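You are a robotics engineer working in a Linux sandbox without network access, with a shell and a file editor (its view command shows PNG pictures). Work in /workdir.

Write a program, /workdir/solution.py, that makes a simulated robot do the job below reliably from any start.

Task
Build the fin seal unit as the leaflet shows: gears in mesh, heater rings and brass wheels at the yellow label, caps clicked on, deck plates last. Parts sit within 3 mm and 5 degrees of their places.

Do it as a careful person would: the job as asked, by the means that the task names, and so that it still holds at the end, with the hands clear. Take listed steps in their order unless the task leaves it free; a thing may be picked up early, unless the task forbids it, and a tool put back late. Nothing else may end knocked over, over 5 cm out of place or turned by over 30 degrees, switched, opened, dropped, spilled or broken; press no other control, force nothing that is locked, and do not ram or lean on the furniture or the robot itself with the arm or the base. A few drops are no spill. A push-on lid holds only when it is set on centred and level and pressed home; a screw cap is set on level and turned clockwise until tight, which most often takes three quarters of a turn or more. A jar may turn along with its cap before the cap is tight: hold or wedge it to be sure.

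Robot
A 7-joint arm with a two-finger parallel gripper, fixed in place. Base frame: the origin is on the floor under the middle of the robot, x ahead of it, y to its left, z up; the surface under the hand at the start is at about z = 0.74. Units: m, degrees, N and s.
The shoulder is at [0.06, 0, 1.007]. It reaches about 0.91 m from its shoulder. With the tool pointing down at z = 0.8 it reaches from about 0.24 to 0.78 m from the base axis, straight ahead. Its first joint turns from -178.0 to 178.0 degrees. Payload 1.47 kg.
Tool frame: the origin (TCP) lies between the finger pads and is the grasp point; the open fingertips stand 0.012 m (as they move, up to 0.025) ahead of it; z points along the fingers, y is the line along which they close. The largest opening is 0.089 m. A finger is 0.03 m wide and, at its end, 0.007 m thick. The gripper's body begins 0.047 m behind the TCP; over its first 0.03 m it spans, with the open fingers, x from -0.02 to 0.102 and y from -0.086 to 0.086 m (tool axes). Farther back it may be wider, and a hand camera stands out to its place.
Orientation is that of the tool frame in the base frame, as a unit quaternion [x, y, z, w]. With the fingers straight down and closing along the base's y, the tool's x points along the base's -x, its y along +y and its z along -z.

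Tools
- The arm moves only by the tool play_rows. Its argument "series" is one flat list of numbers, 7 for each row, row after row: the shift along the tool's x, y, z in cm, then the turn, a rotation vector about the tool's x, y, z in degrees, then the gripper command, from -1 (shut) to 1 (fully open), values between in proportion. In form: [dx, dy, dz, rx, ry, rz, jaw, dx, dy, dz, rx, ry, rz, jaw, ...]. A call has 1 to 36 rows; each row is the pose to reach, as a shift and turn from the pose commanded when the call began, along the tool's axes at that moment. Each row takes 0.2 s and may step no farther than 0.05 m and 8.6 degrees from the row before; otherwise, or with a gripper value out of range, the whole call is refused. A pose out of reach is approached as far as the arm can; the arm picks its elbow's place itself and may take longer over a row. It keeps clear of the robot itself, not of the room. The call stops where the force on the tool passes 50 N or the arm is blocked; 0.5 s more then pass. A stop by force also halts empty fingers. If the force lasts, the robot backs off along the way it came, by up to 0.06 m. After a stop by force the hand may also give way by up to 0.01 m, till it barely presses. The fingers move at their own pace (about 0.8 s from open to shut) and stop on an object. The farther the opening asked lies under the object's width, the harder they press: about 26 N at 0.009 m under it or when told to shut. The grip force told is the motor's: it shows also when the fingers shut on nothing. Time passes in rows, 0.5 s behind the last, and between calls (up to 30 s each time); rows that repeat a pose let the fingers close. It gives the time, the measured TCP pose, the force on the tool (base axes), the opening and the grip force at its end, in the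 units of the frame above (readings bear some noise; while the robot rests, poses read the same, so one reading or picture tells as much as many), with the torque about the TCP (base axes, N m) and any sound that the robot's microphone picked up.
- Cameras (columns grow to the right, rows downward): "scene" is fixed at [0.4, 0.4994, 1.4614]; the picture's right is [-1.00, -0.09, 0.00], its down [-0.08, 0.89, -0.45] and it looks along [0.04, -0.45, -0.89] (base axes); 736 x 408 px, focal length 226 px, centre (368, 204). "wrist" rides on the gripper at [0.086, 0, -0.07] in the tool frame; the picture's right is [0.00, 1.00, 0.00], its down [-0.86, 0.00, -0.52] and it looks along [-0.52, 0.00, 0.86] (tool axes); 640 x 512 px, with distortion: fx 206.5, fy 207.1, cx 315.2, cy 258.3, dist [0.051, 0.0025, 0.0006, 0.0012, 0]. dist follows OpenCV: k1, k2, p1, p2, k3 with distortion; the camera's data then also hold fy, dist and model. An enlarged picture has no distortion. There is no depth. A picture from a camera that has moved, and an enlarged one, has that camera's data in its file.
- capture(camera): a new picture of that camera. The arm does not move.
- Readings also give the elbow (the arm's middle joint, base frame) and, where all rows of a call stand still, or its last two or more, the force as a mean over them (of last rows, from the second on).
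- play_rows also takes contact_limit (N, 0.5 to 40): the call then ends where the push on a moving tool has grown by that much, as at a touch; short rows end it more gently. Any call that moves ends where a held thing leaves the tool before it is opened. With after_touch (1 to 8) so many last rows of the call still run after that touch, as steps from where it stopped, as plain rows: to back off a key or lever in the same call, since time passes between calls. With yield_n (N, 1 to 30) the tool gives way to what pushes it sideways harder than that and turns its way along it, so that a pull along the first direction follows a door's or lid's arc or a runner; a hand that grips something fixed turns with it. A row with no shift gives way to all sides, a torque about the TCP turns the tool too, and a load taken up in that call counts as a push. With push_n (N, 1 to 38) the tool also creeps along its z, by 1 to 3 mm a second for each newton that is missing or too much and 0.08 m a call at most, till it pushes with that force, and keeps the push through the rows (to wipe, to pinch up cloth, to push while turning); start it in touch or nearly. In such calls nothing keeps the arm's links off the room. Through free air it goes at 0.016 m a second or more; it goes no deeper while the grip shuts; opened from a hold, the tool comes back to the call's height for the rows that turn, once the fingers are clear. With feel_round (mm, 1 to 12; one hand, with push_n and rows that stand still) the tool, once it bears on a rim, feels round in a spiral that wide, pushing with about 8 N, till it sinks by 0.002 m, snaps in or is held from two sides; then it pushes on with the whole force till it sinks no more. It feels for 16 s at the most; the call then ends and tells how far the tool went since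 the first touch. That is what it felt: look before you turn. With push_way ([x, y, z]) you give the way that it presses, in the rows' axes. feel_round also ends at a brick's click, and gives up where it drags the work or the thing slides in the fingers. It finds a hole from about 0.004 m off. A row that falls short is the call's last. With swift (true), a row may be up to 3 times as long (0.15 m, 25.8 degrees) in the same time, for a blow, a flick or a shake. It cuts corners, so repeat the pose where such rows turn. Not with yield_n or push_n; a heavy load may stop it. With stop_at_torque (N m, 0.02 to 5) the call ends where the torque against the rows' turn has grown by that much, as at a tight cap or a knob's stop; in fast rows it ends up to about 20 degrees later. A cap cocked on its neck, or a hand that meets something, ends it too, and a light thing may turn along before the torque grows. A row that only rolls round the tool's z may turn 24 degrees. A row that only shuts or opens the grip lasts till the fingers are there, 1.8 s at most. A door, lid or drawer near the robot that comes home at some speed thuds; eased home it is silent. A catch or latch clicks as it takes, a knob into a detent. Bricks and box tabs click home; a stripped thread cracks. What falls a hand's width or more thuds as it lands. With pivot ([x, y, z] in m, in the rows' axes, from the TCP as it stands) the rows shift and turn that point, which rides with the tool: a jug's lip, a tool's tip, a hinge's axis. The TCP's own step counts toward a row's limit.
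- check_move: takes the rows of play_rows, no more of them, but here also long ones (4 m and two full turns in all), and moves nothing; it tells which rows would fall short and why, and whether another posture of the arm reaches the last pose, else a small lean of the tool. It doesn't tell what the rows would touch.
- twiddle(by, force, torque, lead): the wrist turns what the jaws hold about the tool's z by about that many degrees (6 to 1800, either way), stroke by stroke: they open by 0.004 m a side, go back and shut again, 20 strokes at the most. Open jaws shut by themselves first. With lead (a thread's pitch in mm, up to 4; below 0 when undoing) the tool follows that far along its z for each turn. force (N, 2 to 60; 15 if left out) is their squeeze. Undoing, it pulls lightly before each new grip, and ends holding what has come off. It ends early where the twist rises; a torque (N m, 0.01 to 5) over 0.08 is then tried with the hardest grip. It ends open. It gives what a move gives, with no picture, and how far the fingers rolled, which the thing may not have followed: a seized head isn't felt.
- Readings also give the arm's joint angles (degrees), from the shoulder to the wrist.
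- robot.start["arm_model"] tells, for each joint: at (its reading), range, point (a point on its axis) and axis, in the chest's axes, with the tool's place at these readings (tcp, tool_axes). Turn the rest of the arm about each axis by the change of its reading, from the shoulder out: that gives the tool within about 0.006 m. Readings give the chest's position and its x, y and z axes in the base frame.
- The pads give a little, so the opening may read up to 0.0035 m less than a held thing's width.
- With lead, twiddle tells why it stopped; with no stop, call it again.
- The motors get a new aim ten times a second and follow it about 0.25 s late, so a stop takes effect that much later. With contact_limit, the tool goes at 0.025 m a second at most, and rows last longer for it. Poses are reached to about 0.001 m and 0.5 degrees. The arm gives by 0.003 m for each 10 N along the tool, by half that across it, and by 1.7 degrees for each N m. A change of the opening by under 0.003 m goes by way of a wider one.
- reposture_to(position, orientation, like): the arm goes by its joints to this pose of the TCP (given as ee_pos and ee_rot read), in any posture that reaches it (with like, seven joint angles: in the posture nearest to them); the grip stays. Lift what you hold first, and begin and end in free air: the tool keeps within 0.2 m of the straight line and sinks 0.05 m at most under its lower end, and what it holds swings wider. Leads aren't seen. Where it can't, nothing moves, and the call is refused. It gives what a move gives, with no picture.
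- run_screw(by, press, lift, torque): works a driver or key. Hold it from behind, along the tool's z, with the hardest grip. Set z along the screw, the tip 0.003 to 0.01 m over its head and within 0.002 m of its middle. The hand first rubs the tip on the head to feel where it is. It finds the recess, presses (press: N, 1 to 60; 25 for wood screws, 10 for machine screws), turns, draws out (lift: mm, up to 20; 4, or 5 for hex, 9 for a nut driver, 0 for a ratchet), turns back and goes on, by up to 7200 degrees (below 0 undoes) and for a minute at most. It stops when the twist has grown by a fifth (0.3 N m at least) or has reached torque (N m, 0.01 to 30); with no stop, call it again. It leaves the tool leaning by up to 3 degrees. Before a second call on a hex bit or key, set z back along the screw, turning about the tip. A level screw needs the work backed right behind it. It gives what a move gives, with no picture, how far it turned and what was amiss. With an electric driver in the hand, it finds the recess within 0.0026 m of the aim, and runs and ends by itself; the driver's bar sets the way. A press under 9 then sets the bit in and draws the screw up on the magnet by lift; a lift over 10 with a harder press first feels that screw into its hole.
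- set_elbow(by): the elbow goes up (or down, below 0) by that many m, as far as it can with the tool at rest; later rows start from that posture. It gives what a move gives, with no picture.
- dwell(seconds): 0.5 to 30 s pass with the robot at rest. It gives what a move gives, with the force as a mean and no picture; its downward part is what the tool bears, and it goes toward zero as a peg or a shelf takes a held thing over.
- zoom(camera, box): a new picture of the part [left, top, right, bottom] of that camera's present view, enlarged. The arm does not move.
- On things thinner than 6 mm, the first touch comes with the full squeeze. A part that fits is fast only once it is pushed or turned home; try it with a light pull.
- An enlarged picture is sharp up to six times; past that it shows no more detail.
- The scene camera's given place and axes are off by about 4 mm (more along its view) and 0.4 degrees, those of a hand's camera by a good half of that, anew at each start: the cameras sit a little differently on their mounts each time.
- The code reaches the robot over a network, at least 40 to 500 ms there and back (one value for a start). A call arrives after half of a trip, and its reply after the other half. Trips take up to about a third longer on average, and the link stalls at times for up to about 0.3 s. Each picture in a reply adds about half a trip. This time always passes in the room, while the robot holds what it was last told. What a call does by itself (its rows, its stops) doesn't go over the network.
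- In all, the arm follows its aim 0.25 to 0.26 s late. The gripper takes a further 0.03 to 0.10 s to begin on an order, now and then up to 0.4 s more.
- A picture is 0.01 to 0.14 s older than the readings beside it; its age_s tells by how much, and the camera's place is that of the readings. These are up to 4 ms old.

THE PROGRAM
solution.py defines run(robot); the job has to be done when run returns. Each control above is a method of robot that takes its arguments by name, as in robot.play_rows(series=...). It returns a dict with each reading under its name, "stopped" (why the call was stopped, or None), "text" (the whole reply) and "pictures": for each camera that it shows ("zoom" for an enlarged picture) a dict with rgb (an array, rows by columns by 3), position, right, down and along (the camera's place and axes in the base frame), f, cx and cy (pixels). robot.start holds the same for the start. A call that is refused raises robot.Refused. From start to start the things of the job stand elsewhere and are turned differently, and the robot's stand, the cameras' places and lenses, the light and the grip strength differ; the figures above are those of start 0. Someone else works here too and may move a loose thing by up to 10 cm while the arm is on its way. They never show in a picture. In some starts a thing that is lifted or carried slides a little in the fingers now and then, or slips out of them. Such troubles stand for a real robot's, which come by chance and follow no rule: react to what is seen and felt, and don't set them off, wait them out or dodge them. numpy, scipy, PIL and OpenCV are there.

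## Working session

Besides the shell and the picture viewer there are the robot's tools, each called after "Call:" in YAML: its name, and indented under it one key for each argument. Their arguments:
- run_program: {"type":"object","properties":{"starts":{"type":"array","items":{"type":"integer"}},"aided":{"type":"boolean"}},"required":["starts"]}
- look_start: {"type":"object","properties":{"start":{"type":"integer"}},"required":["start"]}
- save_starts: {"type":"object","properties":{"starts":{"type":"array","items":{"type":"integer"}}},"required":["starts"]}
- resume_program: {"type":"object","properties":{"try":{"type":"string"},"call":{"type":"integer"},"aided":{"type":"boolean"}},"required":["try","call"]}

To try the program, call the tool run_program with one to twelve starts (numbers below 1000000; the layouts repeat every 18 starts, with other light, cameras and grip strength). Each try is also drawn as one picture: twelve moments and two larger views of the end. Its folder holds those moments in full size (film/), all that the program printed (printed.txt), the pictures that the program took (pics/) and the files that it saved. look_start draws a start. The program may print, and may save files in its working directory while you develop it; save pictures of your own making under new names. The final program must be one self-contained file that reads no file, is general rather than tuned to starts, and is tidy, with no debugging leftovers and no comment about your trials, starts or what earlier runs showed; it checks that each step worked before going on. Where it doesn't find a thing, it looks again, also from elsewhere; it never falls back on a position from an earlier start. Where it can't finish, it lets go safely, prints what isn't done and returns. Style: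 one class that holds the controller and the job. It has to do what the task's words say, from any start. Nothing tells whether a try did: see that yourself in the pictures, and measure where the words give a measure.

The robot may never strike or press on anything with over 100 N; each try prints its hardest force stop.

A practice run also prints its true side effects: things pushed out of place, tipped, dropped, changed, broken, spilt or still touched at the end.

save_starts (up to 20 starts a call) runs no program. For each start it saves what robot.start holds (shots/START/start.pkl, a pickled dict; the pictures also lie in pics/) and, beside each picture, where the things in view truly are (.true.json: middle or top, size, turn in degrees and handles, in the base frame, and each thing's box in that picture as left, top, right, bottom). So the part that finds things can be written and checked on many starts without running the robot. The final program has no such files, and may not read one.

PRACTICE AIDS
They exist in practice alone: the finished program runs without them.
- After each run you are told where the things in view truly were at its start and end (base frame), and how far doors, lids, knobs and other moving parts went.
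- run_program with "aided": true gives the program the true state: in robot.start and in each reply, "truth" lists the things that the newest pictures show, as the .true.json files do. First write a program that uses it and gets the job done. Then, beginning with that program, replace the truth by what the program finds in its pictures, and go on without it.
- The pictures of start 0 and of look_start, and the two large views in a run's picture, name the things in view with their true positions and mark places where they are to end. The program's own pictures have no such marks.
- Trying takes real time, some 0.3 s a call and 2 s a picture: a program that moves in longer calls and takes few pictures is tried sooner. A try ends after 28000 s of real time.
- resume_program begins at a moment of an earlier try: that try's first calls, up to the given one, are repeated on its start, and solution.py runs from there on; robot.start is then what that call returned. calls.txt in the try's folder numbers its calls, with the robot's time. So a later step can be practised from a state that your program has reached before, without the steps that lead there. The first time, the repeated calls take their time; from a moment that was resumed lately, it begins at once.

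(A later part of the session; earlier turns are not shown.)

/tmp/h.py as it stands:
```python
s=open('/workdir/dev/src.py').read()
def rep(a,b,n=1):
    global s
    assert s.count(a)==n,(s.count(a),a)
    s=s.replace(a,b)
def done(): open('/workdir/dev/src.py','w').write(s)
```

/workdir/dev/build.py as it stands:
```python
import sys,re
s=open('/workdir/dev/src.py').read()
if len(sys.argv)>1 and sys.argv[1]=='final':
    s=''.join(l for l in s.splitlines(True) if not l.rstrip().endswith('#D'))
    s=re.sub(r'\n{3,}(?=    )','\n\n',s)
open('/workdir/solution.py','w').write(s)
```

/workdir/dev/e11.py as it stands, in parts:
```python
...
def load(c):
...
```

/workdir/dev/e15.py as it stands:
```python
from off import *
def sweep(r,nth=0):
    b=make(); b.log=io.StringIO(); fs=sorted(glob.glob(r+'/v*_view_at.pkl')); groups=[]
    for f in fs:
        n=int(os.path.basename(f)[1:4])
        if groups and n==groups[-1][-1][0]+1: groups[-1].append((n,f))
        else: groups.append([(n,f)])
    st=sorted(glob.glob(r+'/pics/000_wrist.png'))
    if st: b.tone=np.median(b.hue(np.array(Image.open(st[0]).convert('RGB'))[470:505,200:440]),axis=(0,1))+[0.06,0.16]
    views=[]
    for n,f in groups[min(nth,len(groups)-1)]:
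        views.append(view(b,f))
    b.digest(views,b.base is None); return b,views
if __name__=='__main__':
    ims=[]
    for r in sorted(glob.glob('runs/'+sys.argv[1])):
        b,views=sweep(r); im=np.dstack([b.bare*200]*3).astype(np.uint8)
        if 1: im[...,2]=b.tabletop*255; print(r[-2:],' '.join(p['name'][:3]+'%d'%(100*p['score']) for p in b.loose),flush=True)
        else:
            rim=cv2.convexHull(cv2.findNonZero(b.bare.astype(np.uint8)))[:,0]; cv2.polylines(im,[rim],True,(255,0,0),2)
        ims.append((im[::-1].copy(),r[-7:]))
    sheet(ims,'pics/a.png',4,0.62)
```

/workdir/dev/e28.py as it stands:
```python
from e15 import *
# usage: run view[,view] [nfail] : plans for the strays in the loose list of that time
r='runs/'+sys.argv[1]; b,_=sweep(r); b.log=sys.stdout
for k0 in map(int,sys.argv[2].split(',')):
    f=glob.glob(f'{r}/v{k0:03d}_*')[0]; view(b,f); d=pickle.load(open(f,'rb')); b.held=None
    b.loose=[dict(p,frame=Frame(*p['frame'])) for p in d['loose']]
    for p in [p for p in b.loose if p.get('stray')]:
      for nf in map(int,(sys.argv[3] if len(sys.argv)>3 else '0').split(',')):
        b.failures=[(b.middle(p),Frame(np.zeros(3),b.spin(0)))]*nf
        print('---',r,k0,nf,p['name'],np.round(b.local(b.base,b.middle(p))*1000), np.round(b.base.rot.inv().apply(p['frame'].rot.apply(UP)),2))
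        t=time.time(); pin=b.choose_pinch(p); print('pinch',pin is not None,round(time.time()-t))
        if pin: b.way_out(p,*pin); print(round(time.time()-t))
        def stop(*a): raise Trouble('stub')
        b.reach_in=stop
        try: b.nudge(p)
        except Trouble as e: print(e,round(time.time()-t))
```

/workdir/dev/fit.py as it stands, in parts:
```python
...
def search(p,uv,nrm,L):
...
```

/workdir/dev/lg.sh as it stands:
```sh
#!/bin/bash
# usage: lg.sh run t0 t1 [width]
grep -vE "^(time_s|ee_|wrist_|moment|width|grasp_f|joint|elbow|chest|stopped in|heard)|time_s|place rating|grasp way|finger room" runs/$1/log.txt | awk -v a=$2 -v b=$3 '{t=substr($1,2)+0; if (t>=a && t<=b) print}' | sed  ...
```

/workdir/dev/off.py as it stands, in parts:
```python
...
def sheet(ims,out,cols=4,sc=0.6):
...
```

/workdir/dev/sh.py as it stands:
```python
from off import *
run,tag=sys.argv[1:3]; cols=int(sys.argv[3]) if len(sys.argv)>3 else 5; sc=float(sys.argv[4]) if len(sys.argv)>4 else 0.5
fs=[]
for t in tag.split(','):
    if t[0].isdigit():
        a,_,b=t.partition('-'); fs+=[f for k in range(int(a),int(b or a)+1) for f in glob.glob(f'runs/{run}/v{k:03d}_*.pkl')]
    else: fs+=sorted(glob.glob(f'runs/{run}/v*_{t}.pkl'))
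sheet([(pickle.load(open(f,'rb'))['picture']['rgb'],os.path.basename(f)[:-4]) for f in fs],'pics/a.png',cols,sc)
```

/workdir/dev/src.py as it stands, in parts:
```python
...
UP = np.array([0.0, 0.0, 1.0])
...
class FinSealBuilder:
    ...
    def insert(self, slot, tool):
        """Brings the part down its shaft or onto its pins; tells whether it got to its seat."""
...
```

```bash
cd /workdir && dev/lg.sh 022_start1025 804 850 150 | grep -vE "posture|mend|sight"; dev/lg.sh 022_start1025 1404 1560 150 | grep -vE "posture|mend|sight|hold|base " | head -20; python3 dev/sh.py 022_start1025 122-125 4 0.55; python3 dev/e28.py 022_start1025 126 0,1,2,3,4 | cut -c1-150
```

```text
[804s p116] DROP cap True [ 45.   -25.01 140.  ] None
[804s p116] TROUBLE dropped on purpose
[804s p116] == Slot(name='cap', xy=(0.045, -0.025), z=0.063, turn=0) 1
[817s p120] lying cap 0.7963104 0.51 0.669 [ 614.05 -325.17  746.77] lean 1.624 False
[817s p120] lying cap 0.6539236 0.373 0.364 [ 662.01 -175.57  764.17] lean 1.256 True
[833s p121] seated 0.211 [ 0.13 -0.6   0.15]
[845s p125] lying cap 0.8031422 0.496 0.426 [ 662.21 -175.58  763.46] lean 1.325 True
[845s p125] TROUBLE the fingers cannot get at the cap
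[845s p125] == Slot(name='cap', xy=(0.045, -0.025), z=0.063, turn=0) 2
[1404s p193]    stopped: row 1: touch heard None F [-0.7, 0.5, -0.8] [ 727.5 -176.3  812.6] [-24.2, 57.1, 17.9, 58.0, -16.5, 67.5, -94.2]
[1404s p193] TROUBLE the hand met something
[1404s p193] == Slot(name='cap', xy=(-0.045, 0.025), z=0.063, turn=0) 3
[1419s p197] lying cap 0.71787727 0.457 0.472 [ 661.84 -175.5   762.13] lean 2.625 True
[1427s p198] seated 0.259 [-1.03  0.48 -0.14]
[1440s p202] lying cap 0.79490983 0.501 0.453 [ 661.81 -175.74  762.54] lean 1.304 True
[1440s p202] nudge -3.907 room -3.097 [  8.6  -39.44  38.76] 180.0 0.089 [ -0. -50.   0.]
[1477s p202] at stray [ 0.07 -1.89  1.4 ] [-33.5, 39.2, 20.2, 96.3, -17.4, 47.3, -92.2]
[1496s p208] lying cap 0.8567008 0.606 0.577 [ 612.75 -169.39  762.74] lean 1.002 True
[1496s p208] pinch 1434 5.248 room 3.5 width 0.022 turn 127.375 x,y up [10.    0.71] miss, gap [0.71 0.  ]
[1496s p208] way out [0. 0. 2.] 0.01 (np.int64(0), np.float64(0.005502398339912725)) straight 0.01 (np.int64(0), np.float64(0.005502398339912725))
[1527s p208] at stray [-0.07 -0.18 -0.58] [-41.3, 40.2, 26.6, 94.8, -10.5, 54.7, -123.6]
[1528s p209] gripped 0.022 23.0 [-1.0, 0.0, 0.2] [0.0, 0.04, -0.03] [ 0.06 -0.33 -0.35]
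[1542s p209]    stopped: row 5: touch heard None F [0.7, -0.5, 1.3] [ 453.1 -335.3  770.8] [-59.7, 30.9, 18.1, 110.3, -2.7, 47.0, -130.7]
[1542s p209] put down [ 452.97 -339.05  738.8 ] lean 0.745 gap 0.0 left [-0.83  0.56 -1.17] [-59.7, 30.9, 18.1, 110.3, -2.7, 47.0, -130.7]
[1554s p212] measured cap 0.982 [ 452.54 -339.23  739.84] 0.0 moved [1.13 0.1  0.  ]
[1554s p212] bore -0.376
[1559s p212] gripped 0.022 22.4 [0.2, 0.1, -0.5] [0.01, -0.02, 0.0] [ 0.83 -0.53  0.3 ]
--- runs/022_start1025 126 0 cap [13. -7. 24.] [-0.02 -0.02  1.  ]
pinch False 8
the fingers cannot get at the cap 22
--- runs/022_start1025 126 1 cap [13. -7. 24.] [-0.02 -0.02  1.  ]
pinch False 8
[0s p0] nudge 9.608 room -1.608 [27.6  56.24 36.67] 165.0 0.089 [-12.94 -48.3    0.  ]
stub 21
--- runs/022_start1025 126 2 cap [13. -7. 24.] [-0.02 -0.02  1.  ]
pinch False 10
[0s p0] nudge 9.608 room -1.608 [27.6  56.24 36.67] 165.0 0.089 [-12.94 -48.3    0.  ]
stub 22
--- runs/022_start1025 126 3 cap [13. -7. 24.] [-0.02 -0.02  1.  ]
pinch False 8
[0s p0] nudge 9.608 room -1.608 [27.6  56.24 36.67] 165.0 0.089 [-12.94 -48.3    0.  ]
stub 19
--- runs/022_start1025 126 4 cap [13. -7. 24.] [-0.02 -0.02  1.  ]
[0s p0] pinch 1324 -508.842 room -4.446 width 0.022 turn -81.584 x,y up [-0.   -0.94] miss, gap [0.94 0.  ]
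pinch True 7
[0s p0] way out [-5.2 -3.   5. ] 0.039 (np.int64(0), np.float64(0.00026025707343830737)) straight 0.07 (np.int64(10), np.float64(9.125201167004687e-05
11
[0s p0] nudge 9.608 room -1.608 [27.6  56.24 36.67] 165.0 0.089 [-12.94 -48.3    0.  ]
stub 23
```

View /workdir/pics/a.png

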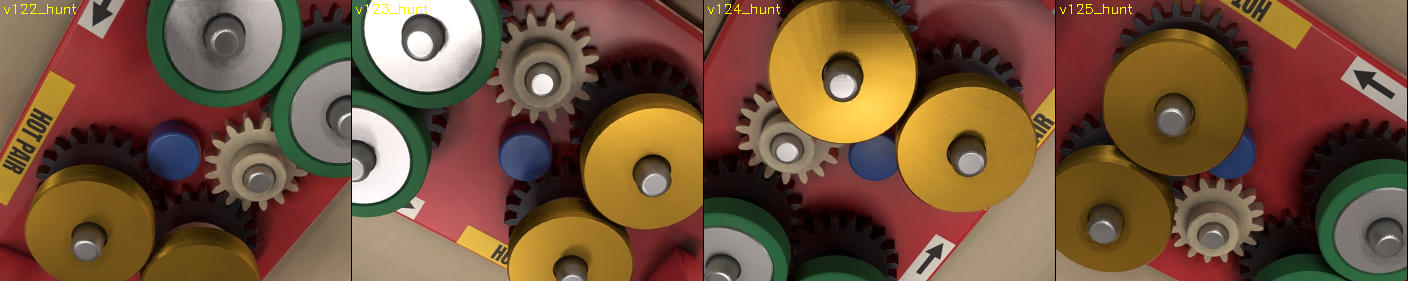

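```bash
cd /workdir && cat /tmp/h.py - > /tmp/p6.py <<'E'
rep('''                half = 0.015 if turn % 180 == 0 else 0.004 + 0.0075 * (opening == 0)
''','''                half, breadth = (0.015, 1) if turn % 180 == 0 else (0.004 + 0.0075 * (opening == 0), 2.7)
''')
rep('''- gap * way + aside * across + up * UP, rot)''','''- gap * way + breadth * aside * across + up * UP, rot)''')
done()
E
python3 /tmp/p6.py; (python3 dev/e28.py 022_start1025 126 0 > /tmp/o1 & python3 dev/e28.py 020_start1025 223 0 > /tmp/o2; wait; cat /tmp/o1 /tmp/o2) | cut -c1-150; python3 dev/build.py
```

```text
--- runs/022_start1025 126 0 cap [13. -7. 24.] [-0.02 -0.02  1.  ]
pinch False 8
[0s p0] nudge 4.511 room -0.88 [ 1.89 -9.56 52.29] 180.0 0.03 [ -0. -50.   0.]
stub 22
--- runs/020_start1025 223 0 cap [  7. -15.  28.] [-0.88  0.48  0.07]
pinch False 5
[0s p0] nudge 27.491 room 2.625 [  1.85 -28.03  52.45] 360.0 0.06 [ -0. -50.   0.]
stub 17
```

Call:
run_program:
  starts: [78,79,80,81,82,83,84,85,86,87,88,89]

```text
start 78: the program ran to its end; ended at 813 s after 477 calls; force stops 0; side effects: none; picture: runs/023_start78/film.png
truly, at the start (base frame, m): fin seal base middle [0.672, -0.03, 0.783], turned -74.0 degrees; steel gear middle [0.441, 0.176, 0.749], turned -161.0 degrees; plain spacer middle [0.677, 0.19, 0.747], turned 122.0 degrees; green pulling wheel middle [0.419, -0.326, 0.746], turned 174.0 degrees; steel gear middle [0.428, 0.294, 0.749], turned -125.0 degrees; plain spacer middle [0.619, 0.382, 0.747], turned 180.0 degrees; green pulling wheel middle [0.502, -0.27, 0.746], turned 154.0 degrees; steel gear middle [0.558, 0.154, 0.749], turned 0.0 degrees; heater ring middle [0.519, -0.435, 0.747], turned 82.0 degrees; brass sealing wheel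 middle [0.523, -0.356, 0.746], turned -107.0 degrees; steel gear middle [0.537, 0.279, 0.749], turned -87.0 degrees; heater ring middle [0.646, -0.499, 0.747], turned 125.0 degrees; brass sealing wheel middle [0.61, -0.367, 0.746], turned 10.0 degrees; nylon idler gear middle [0.757, 0.189, 0.749], turned -176.0 degrees; deck plate middle [0.433, -0.026, 0.75], turned -94.0 degrees; deck plate middle [0.521, -0.084, 0.75], turned -87.0 degrees
truly, at the end (base frame, m): fin seal base middle [0.672, -0.03, 0.783], turned -74.0 degrees; steel gear middle [0.708, -0.066, 0.766], turned 151.0 degrees; green pulling wheel middle [0.683, 0.021, 0.796], turned 163.0 degrees; steel gear middle [0.635, 0.007, 0.766], turned -110.0 degrees; green pulling wheel middle [0.635, 0.007, 0.796], turned 160.0 degrees; steel gear middle [0.66, -0.08, 0.766], turned -2.0 degrees; brass sealing wheel middle [0.708, -0.066, 0.796], turned -124.0 degrees; steel gear middle [0.683, 0.021, 0.766], turned -65.0 degrees; brass sealing wheel middle [0.66, -0.08, 0.796], turned 8.0 degrees; nylon idler gear middle [0.695, -0.023, 0.766], turned 174.0 degrees; deck plate middle [0.645, -0.037, 0.83], turned 106.0 degrees; deck plate middle [0.698, -0.021, 0.83], turned -74.0 degrees
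The fin seal unit is built.

start 79: the program ran to its end; ended at 936 s after 579 calls; force stops 0; side effects: none; picture: runs/023_start79/film.png
truly, at the start (base frame, m): fin seal base middle [0.446, 0.46, 0.783], turned 136.0 degrees; steel gear middle [0.152, 0.397, 0.749], turned -93.0 degrees; plain spacer middle [0.056, 0.525, 0.747], turned 32.0 degrees; green pulling wheel middle [0.478, 0.153, 0.746], turned 54.0 degrees; steel gear middle [0.138, 0.523, 0.749], turned -133.0 degrees; plain spacer middle [0.009, 0.494, 0.747], turned -139.0 degrees; green pulling wheel middle [0.55, 0.279, 0.746], turned -37.0 degrees; steel gear middle [0.25, 0.529, 0.749], turned 160.0 degrees; heater ring middle [0.751, 0.021, 0.747], turned 136.0 degrees; brass sealing wheel middle [0.525, 0.09, 0.746], turned 54.0 degrees; steel gear middle [0.2, 0.598, 0.749], turned 36.0 degrees; heater ring middle [0.665, 0.219, 0.747], turned 112.0 degrees; brass sealing wheel middle [0.589, 0.168, 0.746], turned -34.0 degrees; nylon idler gear middle [0.309, 0.597, 0.749], turned -46.0 degrees; deck plate middle [0.268, 0.257, 0.75], turned -44.0 degrees; deck plate middle [0.354, 0.312, 0.75], turned -47.0 degrees
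truly, at the end (base frame, m): fin seal base middle [0.446, 0.46, 0.783], turned 136.0 degrees; green pulling wheel middle [0.496, 0.447, 0.796], turned 37.0 degrees; steel gear middle [0.396, 0.473, 0.766], turned -107.0 degrees; green pulling wheel middle [0.461, 0.411, 0.796], turned -94.0 degrees; brass sealing wheel middle [0.396, 0.473, 0.796], turned -162.0 degrees; steel gear middle [0.461, 0.411, 0.766], turned -35.0 degrees; brass sealing wheel middle [0.431, 0.509, 0.796], turned -59.0 degrees; nylon idler gear middle [0.429, 0.442, 0.766], turned -66.0 degrees; deck plate middle [0.465, 0.48, 0.83], turned -44.0 degrees; deck plate middle [0.426, 0.44, 0.83], turned 136.0 degrees
Attempt 1: the brass wheel sits badly in the fingers.
Attempt 1: the cap is not seen on its seat.
Attempt 1: the deck plate sits badly in the fingers.
The fin seal unit is built.

start 80: the program ran to its end; ended at 1412 s after 788 calls; force stops 0; side effects: none; picture: runs/023_start80/film.png
truly, at the start (base frame, m): fin seal base middle [0.648, -0.035, 0.783], turned -89.0 degrees; steel gear middle [0.453, 0.129, 0.749], turned 8.0 degrees; plain spacer middle [0.582, 0.291, 0.747], turned 147.0 degrees; green pulling wheel middle [0.456, -0.272, 0.746], turned -100.0 degrees; steel gear middle [0.473, 0.335, 0.749], turned 124.0 degrees; plain spacer middle [0.781, 0.221, 0.747], turned 60.0 degrees; green pulling wheel middle [0.542, -0.273, 0.746], turned 173.0 degrees; steel gear middle [0.653, 0.161, 0.749], turned -88.0 degrees; heater ring middle [0.486, -0.466, 0.747], turned -29.0 degrees; brass sealing wheel middle [0.466, -0.392, 0.746], turned 132.0 degrees; steel gear middle [0.573, 0.147, 0.749], turned -175.0 degrees; heater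 ring middle [0.571, -0.482, 0.747], turned -67.0 degrees; brass sealing wheel middle [0.66, -0.335, 0.746], turned 97.0 degrees; nylon idler gear middle [0.724, 0.171, 0.749], turned 95.0 degrees; deck plate middle [0.44, -0.051, 0.75], turned -100.0 degrees; deck plate middle [0.537, -0.044, 0.75], turned -90.0 degrees
truly, at the end (base frame, m): fin seal base middle [0.648, -0.035, 0.783], turned -89.0 degrees; steel gear middle [0.624, -0.08, 0.766], turned 104.0 degrees; green pulling wheel middle [0.622, 0.01, 0.796], turned -109.0 degrees; steel gear middle [0.622, 0.009, 0.766], turned -56.0 degrees; green pulling wheel middle [0.672, 0.01, 0.796], turned -84.0 degrees; steel gear middle [0.674, -0.079, 0.766], turned -59.0 degrees; brass sealing wheel middle [0.674, -0.08, 0.796], turned 100.0 degrees; steel gear middle [0.672, 0.011, 0.766], turned -150.0 degrees; brass sealing wheel middle [0.624, -0.08, 0.796], turned 71.0 degrees; nylon idler gear middle [0.673, -0.035, 0.766], turned 68.0 degrees; deck plate middle [0.676, -0.034, 0.83], turned -89.0 degrees; deck plate middle [0.62, -0.036, 0.83], turned 91.0 degrees
Attempt 1: the steel gear slipped out of the fingers.
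Attempt 2: the steel gear is not between the fingers.
Attempt 1: the spacer slipped out of the fingers.
Attempt 1: the cap is not seen on its seat.
The fin seal unit is built.

start 81: the program ran to its end; ended at 832 s after 530 calls; force stops 0; side effects: none; picture: runs/023_start81/film.png
truly, at the start (base frame, m): fin seal base middle [0.729, -0.055, 0.783], turned -98.0 degrees; steel gear middle [0.542, 0.146, 0.749], turned 179.0 degrees; plain spacer middle [0.478, 0.352, 0.747], turned 166.0 degrees; green pulling wheel middle [0.483, -0.253, 0.746], turned -129.0 degrees; steel gear middle [0.515, 0.265, 0.749], turned -96.0 degrees; plain spacer middle [0.498, 0.205, 0.747], turned -50.0 degrees; green pulling wheel middle [0.606, -0.277, 0.746], turned -159.0 degrees; steel gear middle [0.644, 0.144, 0.749], turned 59.0 degrees; heater ring middle [0.514, -0.505, 0.747], turned 89.0 degrees; brass sealing wheel middle [0.485, -0.361, 0.746], turned 75.0 degrees; steel gear middle [0.641, 0.251, 0.749], turned -131.0 degrees; heater ring middle [0.664, -0.551, 0.747], turned -155.0 degrees; brass sealing wheel middle [0.608, -0.384, 0.746], turned -144.0 degrees; nylon idler gear middle [0.792, 0.164, 0.749], turned 81.0 degrees; deck plate middle [0.483, -0.042, 0.75], turned -83.0 degrees; deck plate middle [0.579, -0.086, 0.75], turned -92.0 degrees
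truly, at the end (base frame, m): fin seal base middle [0.729, -0.055, 0.783], turned -98.0 degrees; steel gear middle [0.698, -0.096, 0.766], turned -170.0 degrees; green pulling wheel middle [0.711, -0.007, 0.796], turned -62.0 degrees; steel gear middle [0.71, -0.007, 0.766], turned -170.0 degrees; green pulling wheel middle [0.76, -0.014, 0.796], turned -73.0 degrees; steel gear middle [0.76, -0.015, 0.766], turned 19.0 degrees; heater ring middle [0.698, -0.096, 0.783], turned 126.0 degrees; brass sealing wheel middle [0.698, -0.096, 0.796], turned 161.0 degrees; steel gear middle [0.747, -0.104, 0.766], turned -126.0 degrees; heater ring middle [0.747, -0.104, 0.783], turned -51.0 degrees; brass sealing wheel middle [0.747, -0.103, 0.796], turned -11.0 degrees; nylon idler gear middle [0.753, -0.059, 0.766], turned 81.0 degrees; deck plate middle [0.756, -0.06, 0.83], turned -98.0 degrees; deck plate middle [0.702, -0.052, 0.83], turned 82.0 degrees
Attempt 1: the idler is not where it was seen.
The fin seal unit is built.

start 82: the program ran to its end; ended at 789 s after 463 calls; force stops 0; side effects: none; picture: runs/023_start82/film.png
truly, at the start (base frame, m): fin seal base middle [0.639, -0.012, 0.783], turned 82.0 degrees; steel gear middle [0.416, 0.196, 0.749], turned 106.0 degrees; plain spacer middle [0.386, 0.274, 0.747], turned 20.0 degrees; green pulling wheel middle [0.406, -0.271, 0.746], turned -47.0 degrees; steel gear middle [0.462, 0.408, 0.749], turned -105.0 degrees; plain spacer middle [0.501, 0.245, 0.747], turned -143.0 degrees; green pulling wheel middle [0.527, -0.197, 0.746], turned -79.0 degrees; steel gear middle [0.571, 0.194, 0.749], turned 66.0 degrees; heater ring middle [0.386, -0.422, 0.747], turned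 -122.0 degrees; brass sealing wheel middle [0.458, -0.357, 0.746], turned 72.0 degrees; steel gear middle [0.599, 0.35, 0.749], turned 30.0 degrees; heater ring middle [0.533, -0.398, 0.747], turned -73.0 degrees; brass sealing wheel middle [0.607, -0.358, 0.746], turned -22.0 degrees; nylon idler gear middle [0.648, 0.169, 0.749], turned 91.0 degrees; deck plate middle [0.383, -0.007, 0.75], turned -94.0 degrees; deck plate middle [0.49, -0.009, 0.75], turned -92.0 degrees
truly, at the end (base frame, m): fin seal base middle [0.639, -0.012, 0.783], turned 82.0 degrees; green pulling wheel middle [0.657, -0.06, 0.796], turned 27.0 degrees; green pulling wheel middle [0.607, -0.053, 0.796], turned -37.0 degrees; steel gear middle [0.62, 0.036, 0.766], turned 36.0 degrees; heater ring middle [0.62, 0.036, 0.783], turned 152.0 degrees; brass sealing wheel middle [0.67, 0.029, 0.796], turned 162.0 degrees; steel gear middle [0.607, -0.053, 0.766], turned -54.0 degrees; brass sealing wheel middle [0.62, 0.036, 0.796], turned 76.0 degrees; nylon idler gear middle [0.614, -0.008, 0.766], turned 59.0 degrees; deck plate middle [0.667, -0.016, 0.83], turned -98.0 degrees; deck plate middle [0.611, -0.008, 0.83], turned 82.0 degrees
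Attempt 1: the spacer is not between the fingers.
The fin seal unit is built.

start 83: the program ran to its end; ended at 979 s after 578 calls; force stops 0; side effects: none; picture: runs/023_start83/film.png
truly, at the start (base frame, m): fin seal base middle [0.622, -0.109, 0.783], turned -92.0 degrees; steel gear middle [0.382, 0.099, 0.749], turned -28.0 degrees; plain spacer middle [0.422, 0.239, 0.747], turned 28.0 degrees; green pulling wheel middle [0.461, -0.291, 0.746], turned -19.0 degrees; steel gear middle [0.335, 0.218, 0.749], turned -50.0 degrees; plain spacer middle [0.766, 0.226, 0.747], turned -6.0 degrees; green pulling wheel middle [0.531, -0.288, 0.746], turned -92.0 degrees; steel gear middle [0.557, 0.077, 0.749], turned -79.0 degrees; heater ring middle [0.421, -0.524, 0.747], turned -89.0 degrees; brass sealing wheel middle [0.375, -0.346, 0.746], turned -39.0 degrees; steel gear middle [0.557, 0.182, 0.749], turned -72.0 degrees; heater ring middle [0.549, -0.472, 0.747], turned 81.0 degrees; brass sealing wheel middle [0.466, -0.376, 0.746], turned 49.0 degrees; nylon idler gear middle [0.709, 0.147, 0.749], turned -155.0 degrees; deck plate middle [0.399, -0.114, 0.75], turned -91.0 degrees; deck plate middle [0.475, -0.081, 0.75], turned -88.0 degrees
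truly, at the end (base frame, m): fin seal base middle [0.622, -0.109, 0.783], turned -92.0 degrees; steel gear middle [0.645, -0.155, 0.766], turned -83.0 degrees; green pulling wheel middle [0.649, -0.065, 0.796], turned -63.0 degrees; steel gear middle [0.598, -0.063, 0.766], turned -130.0 degrees; green pulling wheel middle [0.598, -0.063, 0.796], turned -96.0 degrees; steel gear middle [0.595, -0.153, 0.766], turned -128.0 degrees; brass sealing wheel middle [0.645, -0.155, 0.796], turned -67.0 degrees; steel gear middle [0.648, -0.065, 0.766], turned 7.0 degrees; heater ring middle [0.645, -0.155, 0.783], turned 78.0 degrees; brass sealing wheel middle [0.595, -0.153, 0.796], turned 36.0 degrees; nylon idler gear middle [0.647, -0.11, 0.766], turned 179.0 degrees; deck plate middle [0.594, -0.107, 0.83], turned 87.0 degrees; deck plate middle [0.649, -0.11, 0.83], turned -93.0 degrees
Attempt 1: the steel gear slipped out of the fingers.
Attempt 2: the steel gear slipped out of the fingers.
The fin seal unit is built.

start 84: the program ran to its end; ended at 863 s after 535 calls; force stops 0; side effects: none; picture: runs/023_start84/film.png
truly, at the start (base frame, m): fin seal base middle [0.699, -0.207, 0.783], turned 88.0 degrees; steel gear middle [0.464, 0.052, 0.749], turned -38.0 degrees; plain spacer middle [0.69, 0.171, 0.747], turned -162.0 degrees; green pulling wheel middle [0.433, -0.337, 0.746], turned -16.0 degrees; steel gear middle [0.462, 0.207, 0.749], turned 108.0 degrees; plain spacer middle [0.51, 0.314, 0.747], turned 116.0 degrees; green pulling wheel middle [0.58, -0.35, 0.746], turned -90.0 degrees; steel gear middle [0.693, -0.014, 0.749], turned -157.0 degrees; heater ring middle [0.522, -0.61, 0.747], turned 143.0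 degrees; brass sealing wheel middle [0.503, -0.471, 0.746], turned -157.0 degrees; steel gear middle [0.581, 0.09, 0.749], turned -92.0 degrees; heater ring middle [0.573, -0.419, 0.747], turned 73.0 degrees; brass sealing wheel middle [0.507, -0.332, 0.746], turned -82.0 degrees; nylon idler gear middle [0.653, 0.111, 0.749], turned -103.0 degrees; deck plate middle [0.427, -0.148, 0.75], turned -88.0 degrees; deck plate middle [0.54, -0.157, 0.75], turned -97.0 degrees
truly, at the end (base frame, m): fin seal base middle [0.699, -0.207, 0.783], turned 88.0 degrees; green pulling wheel middle [0.672, -0.251, 0.796], turned -56.0 degrees; green pulling wheel middle [0.722, -0.253, 0.796], turned -107.0 degrees; steel gear middle [0.672, -0.251, 0.766], turned 151.0 degrees; heater ring middle [0.675, -0.161, 0.783], turned -97.0 degrees; brass sealing wheel middle [0.676, -0.161, 0.796], turned 179.0 degrees; steel gear middle [0.676, -0.161, 0.766], turned -66.0 degrees; brass sealing wheel middle [0.725, -0.163, 0.796], turned -107.0 degrees; nylon idler gear middle [0.674, -0.206, 0.766], turned -113.0 degrees; deck plate middle [0.726, -0.208, 0.83], turned -92.0 degrees; deck plate middle [0.671, -0.206, 0.83], turned 88.0 degrees
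Attempt 1: the brass wheel is not between the fingers.
The fin seal unit is built.

start 85: the program ran to its end; ended at 975 s after 593 calls; force stops 0; side effects: none; picture: runs/023_start85/film.png
truly, at the start (base frame, m): fin seal base middle [0.696, -0.074, 0.783], turned -94.0 degrees; steel gear middle [0.506, 0.173, 0.749], turned 46.0 degrees; plain spacer middle [0.69, 0.216, 0.747], turned 171.0 degrees; green pulling wheel middle [0.505, -0.226, 0.746], turned 109.0 degrees; steel gear middle [0.471, 0.301, 0.749], turned -105.0 degrees; plain spacer middle [0.572, 0.455, 0.747], turned -84.0 degrees; green pulling wheel middle [0.642, -0.282, 0.746], turned -107.0 degrees; steel gear middle [0.62, 0.172, 0.749], turned -93.0 degrees; heater ring middle [0.569, -0.53, 0.747], turned -38.0 degrees; brass sealing wheel middle [0.519, -0.413, 0.746], turned -127.0 degrees; steel gear middle [0.606, 0.299, 0.749], turned 146.0 degrees; heater ring middle [0.684, -0.444, 0.747], turned 162.0 degrees; brass sealing wheel middle [0.61, -0.369, 0.746], turned -68.0 degrees; nylon idler gear middle [0.677, 0.106, 0.749], turned -180.0 degrees; deck plate middle [0.491, -0.011, 0.75], turned -95.0 degrees; deck plate middle [0.576, -0.05, 0.75], turned -90.0 degrees
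truly, at the end (base frame, m): fin seal base middle [0.696, -0.074, 0.783], turned -94.0 degrees; steel gear middle [0.673, -0.028, 0.766], turned 68.0 degrees; green pulling wheel middle [0.724, -0.031, 0.796], turned -161.0 degrees; steel gear middle [0.668, -0.118, 0.766], turned 176.0 degrees; green pulling wheel middle [0.673, -0.028, 0.796], turned -40.0 degrees; steel gear middle [0.718, -0.121, 0.766], turned -67.0 degrees; heater ring middle [0.668, -0.117, 0.783], turned -22.0 degrees; brass sealing wheel middle [0.718, -0.12, 0.796], turned -164.0 degrees; steel gear middle [0.723, -0.031, 0.766], turned 150.0 degrees; brass sealing wheel middle [0.668, -0.118, 0.796], turned -97.0 degrees; nylon idler gear middle [0.72, -0.076, 0.766], turned 177.0 degrees; deck plate middle [0.723, -0.076, 0.83], turned -94.0 degrees; deck plate middle [0.667, -0.072, 0.83], turned 86.0 degrees; shaft cap middle [0.723, -0.031, 0.81], turned 18.0 degrees
Attempt 1: the brass wheel slipped out of the fingers.
Attempt 1: the cap slipped out of the fingers.
Attempt 2: the fingers cannot get at the cap.
The fin seal unit is built.

start 86: the program ran to its end; ended at 905 s after 522 calls; force stops 0; side effects: none; picture: runs/023_start86/film.png
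truly, at the start (base frame, m): fin seal base middle [0.591, -0.118, 0.783], turned -92.0 degrees; steel gear middle [0.394, 0.091, 0.749], turned -119.0 degrees; plain spacer middle [0.667, 0.197, 0.747], turned 116.0 degrees; green pulling wheel middle [0.444, -0.367, 0.746], turned -71.0 degrees; steel gear middle [0.41, 0.225, 0.749], turned -109.0 degrees; plain spacer middle [0.619, 0.053, 0.747], turned 39.0 degrees; green pulling wheel middle [0.526, -0.295, 0.746], turned -86.0 degrees; steel gear middle [0.513, 0.097, 0.749], turned -109.0 degrees; heater ring middle [0.428, -0.618, 0.747], turned 111.0 degrees; brass sealing wheel middle [0.413, -0.475, 0.746], turned 53.0 degrees; steel gear middle [0.503, 0.194, 0.749], turned -115.0 degrees; heater ring middle [0.57, -0.452, 0.747], turned 58.0 degrees; brass sealing wheel middle [0.541, -0.369, 0.746], turned -83.0 degrees; nylon idler gear middle [0.669, 0.131, 0.749], turned -70.0 degrees; deck plate middle [0.379, -0.162, 0.75], turned -87.0 degrees; deck plate middle [0.467, -0.122, 0.75], turned -89.0 degrees
truly, at the end (base frame, m): fin seal base middle [0.591, -0.118, 0.783], turned -92.0 degrees; steel gear middle [0.617, -0.074, 0.766], turned 169.0 degrees; green pulling wheel middle [0.567, -0.072, 0.796], turned -75.0 degrees; steel gear middle [0.567, -0.072, 0.766], turned 178.0 degrees; green pulling wheel middle [0.617, -0.074, 0.796], turned -122.0 degrees; steel gear middle [0.564, -0.162, 0.766], turned 124.0 degrees; brass sealing wheel middle [0.565, -0.162, 0.796], turned 41.0 degrees; steel gear middle [0.614, -0.164, 0.766], turned -173.0 degrees; brass sealing wheel middle [0.614, -0.164, 0.796], turned -119.0 degrees; nylon idler gear middle [0.616, -0.119, 0.766],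 turned -92.0 degrees; deck plate middle [0.563, -0.116, 0.83], turned 88.0 degrees; deck plate middle [0.619, -0.119, 0.83], turned -92.0 degrees
Attempt 1: the steel gear slipped out of the fingers.
Attempt 1: the brass wheel slipped out of the fingers.
Attempt 1: the brass wheel slipped out of the fingers.
The fin seal unit is built.

start 87: the program ran to its end; ended at 823 s after 513 calls; force stops 0; side effects: none; picture: runs/023_start87/film.png
truly, at the start (base frame, m): fin seal base middle [0.613, -0.035, 0.783], turned -94.0 degrees; steel gear middle [0.419, 0.159, 0.749], turned -6.0 degrees; plain spacer middle [0.786, 0.305, 0.747], turned 60.0 degrees; green pulling wheel middle [0.493, -0.338, 0.746], turned 162.0 degrees; steel gear middle [0.411, 0.312, 0.749], turned -6.0 degrees; plain spacer middle [0.369, 0.239, 0.747], turned 36.0 degrees; green pulling wheel middle [0.579, -0.244, 0.746], turned -22.0 degrees; steel gear middle [0.517, 0.152, 0.749], turned -81.0 degrees; heater ring middle [0.575, -0.39, 0.747], turned -34.0 degrees; brass sealing wheel middle [0.402, -0.351, 0.746], turned -93.0 degrees; steel gear middle [0.549, 0.263, 0.749], turned 4.0 degrees; heater ring middle [0.698, -0.48, 0.747], turned 119.0 degrees; brass sealing wheel middle [0.654, -0.396, 0.746], turned -68.0 degrees; nylon idler gear middle [0.768, 0.123, 0.749], turned 24.0 degrees; deck plate middle [0.385, -0.015, 0.75], turned -94.0 degrees; deck plate middle [0.473, -0.066, 0.75], turned -91.0 degrees
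truly, at the end (base frame, m): fin seal base middle [0.613, -0.035, 0.783], turned -94.0 degrees; steel gear middle [0.585, -0.078, 0.766], turned 94.0 degrees; green pulling wheel middle [0.592, 0.012, 0.796], turned -125.0 degrees; steel gear middle [0.642, 0.008, 0.766], turned -7.0 degrees; green pulling wheel middle [0.642, 0.008, 0.796], turned 68.0 degrees; steel gear middle [0.635, -0.082, 0.766], turned -133.0 degrees; brass sealing wheel middle [0.635, -0.082, 0.796], turned -123.0 degrees; steel gear middle [0.592, 0.012, 0.766], turned -174.0 degrees; brass sealing wheel middle [0.585, -0.078, 0.796], turned -71.0 degrees; nylon idler gear middle [0.638, -0.037, 0.766], turned 12.0 degrees; deck plate middle [0.586, -0.033, 0.83], turned 86.0 degrees; deck plate middle [0.642, -0.037, 0.83], turned -94.0 degrees
Attempt 1: the cap is not between the fingers.
The fin seal unit is built.

start 88: the program ran to its end; ended at 843 s after 511 calls; force stops 0; side effects: none; picture: runs/023_start88/film.png
truly, at the start (base frame, m): fin seal base middle [0.613, -0.138, 0.783], turned -86.0 degrees; steel gear middle [0.43, 0.042, 0.749], turned -103.0 degrees; plain spacer middle [0.729, 0.016, 0.747], turned -116.0 degrees; green pulling wheel middle [0.46, -0.309, 0.746], turned -105.0 degrees; steel gear middle [0.435, 0.154, 0.749], turned -80.0 degrees; plain spacer middle [0.702, 0.108, 0.747], turned 80.0 degrees; green pulling wheel middle [0.552, -0.392, 0.746], turned -170.0 degrees; steel gear middle [0.547, 0.05, 0.749], turned -61.0 degrees; heater ring middle [0.487, -0.509, 0.747], turned -139.0 degrees; brass sealing wheel middle [0.429, -0.398, 0.746], turned -6.0 degrees; steel gear middle [0.602, 0.147, 0.749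], turned 159.0 degrees; heater ring middle [0.68, -0.586, 0.747], turned 170.0 degrees; brass sealing wheel middle [0.59, -0.473, 0.746], turned -148.0 degrees; nylon idler gear middle [0.641, 0.046, 0.749], turned 80.0 degrees; deck plate middle [0.392, -0.143, 0.75], turned -92.0 degrees; deck plate middle [0.482, -0.138, 0.75], turned -89.0 degrees
truly, at the end (base frame, m): fin seal base middle [0.613, -0.138, 0.783], turned -86.0 degrees; steel gear middle [0.591, -0.185, 0.766], turned -77.0 degrees; green pulling wheel middle [0.585, -0.095, 0.796], turned -95.0 degrees; steel gear middle [0.634, -0.091, 0.766], turned -160.0 degrees; green pulling wheel middle [0.635, -0.091, 0.796], turned 160.0 degrees; steel gear middle [0.641, -0.182, 0.766], turned -88.0 degrees; heater ring middle [0.641, -0.181, 0.783], turned -137.0 degrees; brass sealing wheel middle [0.641, -0.181, 0.796], turned -36.0 degrees; steel gear middle [0.585, -0.095, 0.766], turned -58.0 degrees; brass sealing wheel middle [0.591, -0.185, 0.796], turned -136.0 degrees; nylon idler gear middle [0.638, -0.137, 0.766], turned 65.0 degrees; deck plate middle [0.585, -0.141, 0.83], turned 94.0 degrees; deck plate middle [0.641, -0.136, 0.83], turned -86.0 degrees
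Attempt 1: the spacer does not lie as it was seen.
The fin seal unit is built.

start 89: the program ran to its end; ended at 861 s after 508 calls; force stops 0; side effects: none; picture: runs/023_start89/film.png
truly, at the start (base frame, m): fin seal base middle [0.67, -0.164, 0.783], turned -94.0 degrees; steel gear middle [0.41, 0.114, 0.749], turned 147.0 degrees; plain spacer middle [0.647, 0.274, 0.747], turned -92.0 degrees; green pulling wheel middle [0.417, -0.253, 0.746], turned 90.0 degrees; steel gear middle [0.445, 0.244, 0.749], turned 6.0 degrees; plain spacer middle [0.375, 0.257, 0.747], turned 70.0 degrees; green pulling wheel middle [0.529, -0.284, 0.746], turned -23.0 degrees; steel gear middle [0.59, 0.057, 0.749], turned -103.0 degrees; heater ring middle [0.503, -0.514, 0.747], turned 20.0 degrees; brass sealing wheel middle [0.396, -0.41, 0.746], turned -29.0 degrees; steel gear middle [0.538, 0.198, 0.749], turned -120.0 degrees; heater ring middle [0.644, -0.544, 0.747], turned -155.0 degrees; brass sealing wheel middle [0.549, -0.385, 0.746], turned 46.0 degrees; nylon idler gear middle [0.71, 0.082, 0.749], turned -109.0 degrees; deck plate middle [0.379, -0.084, 0.75], turned -88.0 degrees; deck plate middle [0.508, -0.093, 0.75], turned -91.0 degrees
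truly, at the end (base frame, m): fin seal base middle [0.67, -0.164, 0.783], turned -94.0 degrees; steel gear middle [0.642, -0.207, 0.766], turned -94.0 degrees; green pulling wheel middle [0.698, -0.12, 0.796], turned 51.0 degrees; steel gear middle [0.693, -0.21, 0.766], turned -67.0 degrees; green pulling wheel middle [0.648, -0.117, 0.796], turned -37.0 degrees; steel gear middle [0.698, -0.12, 0.766], turned -139.0 degrees; heater ring middle [0.643, -0.207, 0.783], turned 64.0 degrees; brass sealing wheel middle [0.693, -0.21, 0.796], turned -50.0 degrees; steel gear middle [0.649, -0.117, 0.766], turned 176.0 degrees; heater ring middle [0.692, -0.21, 0.783], turned 172.0 degrees; brass sealing wheel middle [0.642, -0.207, 0.796], turned 49.0 degrees; nylon idler gear middle [0.696, -0.165, 0.766], turned -115.0 degrees; deck plate middle [0.698, -0.165, 0.83], turned -94.0 degrees; deck plate middle [0.643, -0.162, 0.83], turned 86.0 degrees
Attempt 1: the steel gear slipped out of the fingers.
Attempt 1: the brass wheel slipped out of the fingers.
The fin seal unit is built.
```

```bash
cd /workdir; for r in 79 80; do grep -B9 -A8 "TROUBLE the cap is not seen" runs/023_start$r/log.txt | grep -vE "place rating|grasp way|finger room|posture|mend" | sed 's/the force on the tool changed.*tool got/touch/' | cut -c1-140; echo; done; python3 - <<'E'
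import sys; sys.path.insert(0,'dev')
from off import *
import re
ims=[]
for r in (79,80):
    k=int(re.search(r'p(\d+)\] TROUBLE the cap is not seen',open(f'runs/023_start{r}/log.txt').read()).group(1))
    for j in (k-1,k,k+1,k+3):
        f=glob.glob(f'runs/023_start{r}/v{j:03d}_*')[0]; ims.append((pickle.load(open(f,'rb'))['picture']['rgb'],f[-24:-4]))
sheet(ims,'pics/a.png',4,0.55)
E
```

```text
[651s p102]   down [-0.04 -0.83 -7.59] [0.5, -0.2, 0.2] [0.03, 0.02, 0.02]
[657s p102]    stopped: stopped in row 1: touch heard None F [0.5, 0.6, 0.4] [432.5 509.6 836.7] [41.8, 39.8, 16.2, 83.8, -12.5, 57.9, 33.1]
[657s p102]   down [ 1.15 -0.31 -7.09] [0.5, 0.6, 0.4] [0.01, 0.02, -0.05]
[663s p102]    stopped: stopped in row 1: touch heard None F [-1.0, -0.9, 1.3] [430.7 509.3 831.7] [41.8, 39.8, 16.1, 84.8, -12.5, 56.7, 33.
[663s p102]   down [-0.58 -0.89 -2.09] [-1.0, -0.9, 1.3] [0.0, -0.03, 0.02]
[664s p102]   press [ 45.99 -25.25  91.92] [-4.3, -7.4, 12.5] False
[664s p102]    stopped: None heard snap F [-4.5, -6.7, 15.6] [431.1 509.2 828.7] [41.8, 39.9, 16.0, 85.2, -12.6, 55.9, 33.3]
[664s p102]   press [ 45.63 -25.04  89.92] [-4.5, -6.7, 15.6] True
[667s p103] seated 0.466 [-1.    0.6  -0.42]
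[667s p103] TROUBLE the cap is not seen on its seat
[667s p103] == Slot(name='cap', xy=(0.045, -0.025), z=0.063, turn=0) 1
[682s p107] lying cap 0.4548238 0.073 0.635 [431.08 508.64 809.81] lean 1.748 True
[682s p107] == Slot(name='cap', xy=(0.045, 0.025), z=0.063, turn=0) 0

[1158s p172] base 0.547 [-1.19  0.09  0.  ] -0.027
[1161s p173] hold 0.939 [ 0.46  0.49 -0.  ] [-0.  0.  0.] w 0.021
[1161s p173] hold 0.922 [ 0.65  0.49 -0.13] [ 0.    0.57 -0.  ] w 0.021
[1163s p173] over [-0.33  0.39  0.01] [27.0, 28.8, -29.9, 103.9, 17.9, 52.2, 147.3]
[1164s p173]   down [-1.51 -0.38 -1.61] [3.0, 1.2, 3.8] [0.01, -0.07, 0.03]
[1165s p173]    stopped: None heard snap F [-5.1, 1.1, 15.9] [623.3  10.1 828.9] [26.6, 30.2, -29.2, 104.2, 19.0, 50.2, 146.7]
[1165s p173]   press [-45.43 -22.67  90.48] [-5.1, 1.1, 15.9] True
[1167s p174] seated 0.474 [1.   1.04 0.32]
[1167s p174] TROUBLE the cap is not seen on its seat
[1167s p174] == Slot(name='cap', xy=(-0.045, -0.025), z=0.063, turn=0) 1
[1180s p178] lying cap 0.60433125 0.213 0.649 [622.17   9.41 809.82] lean 2.044 True
[1180s p178] == Slot(name='cap', xy=(-0.045, 0.025), z=0.063, turn=0) 0
[1191s p179] sight [('cap', 0.86, 677, -226)]
```

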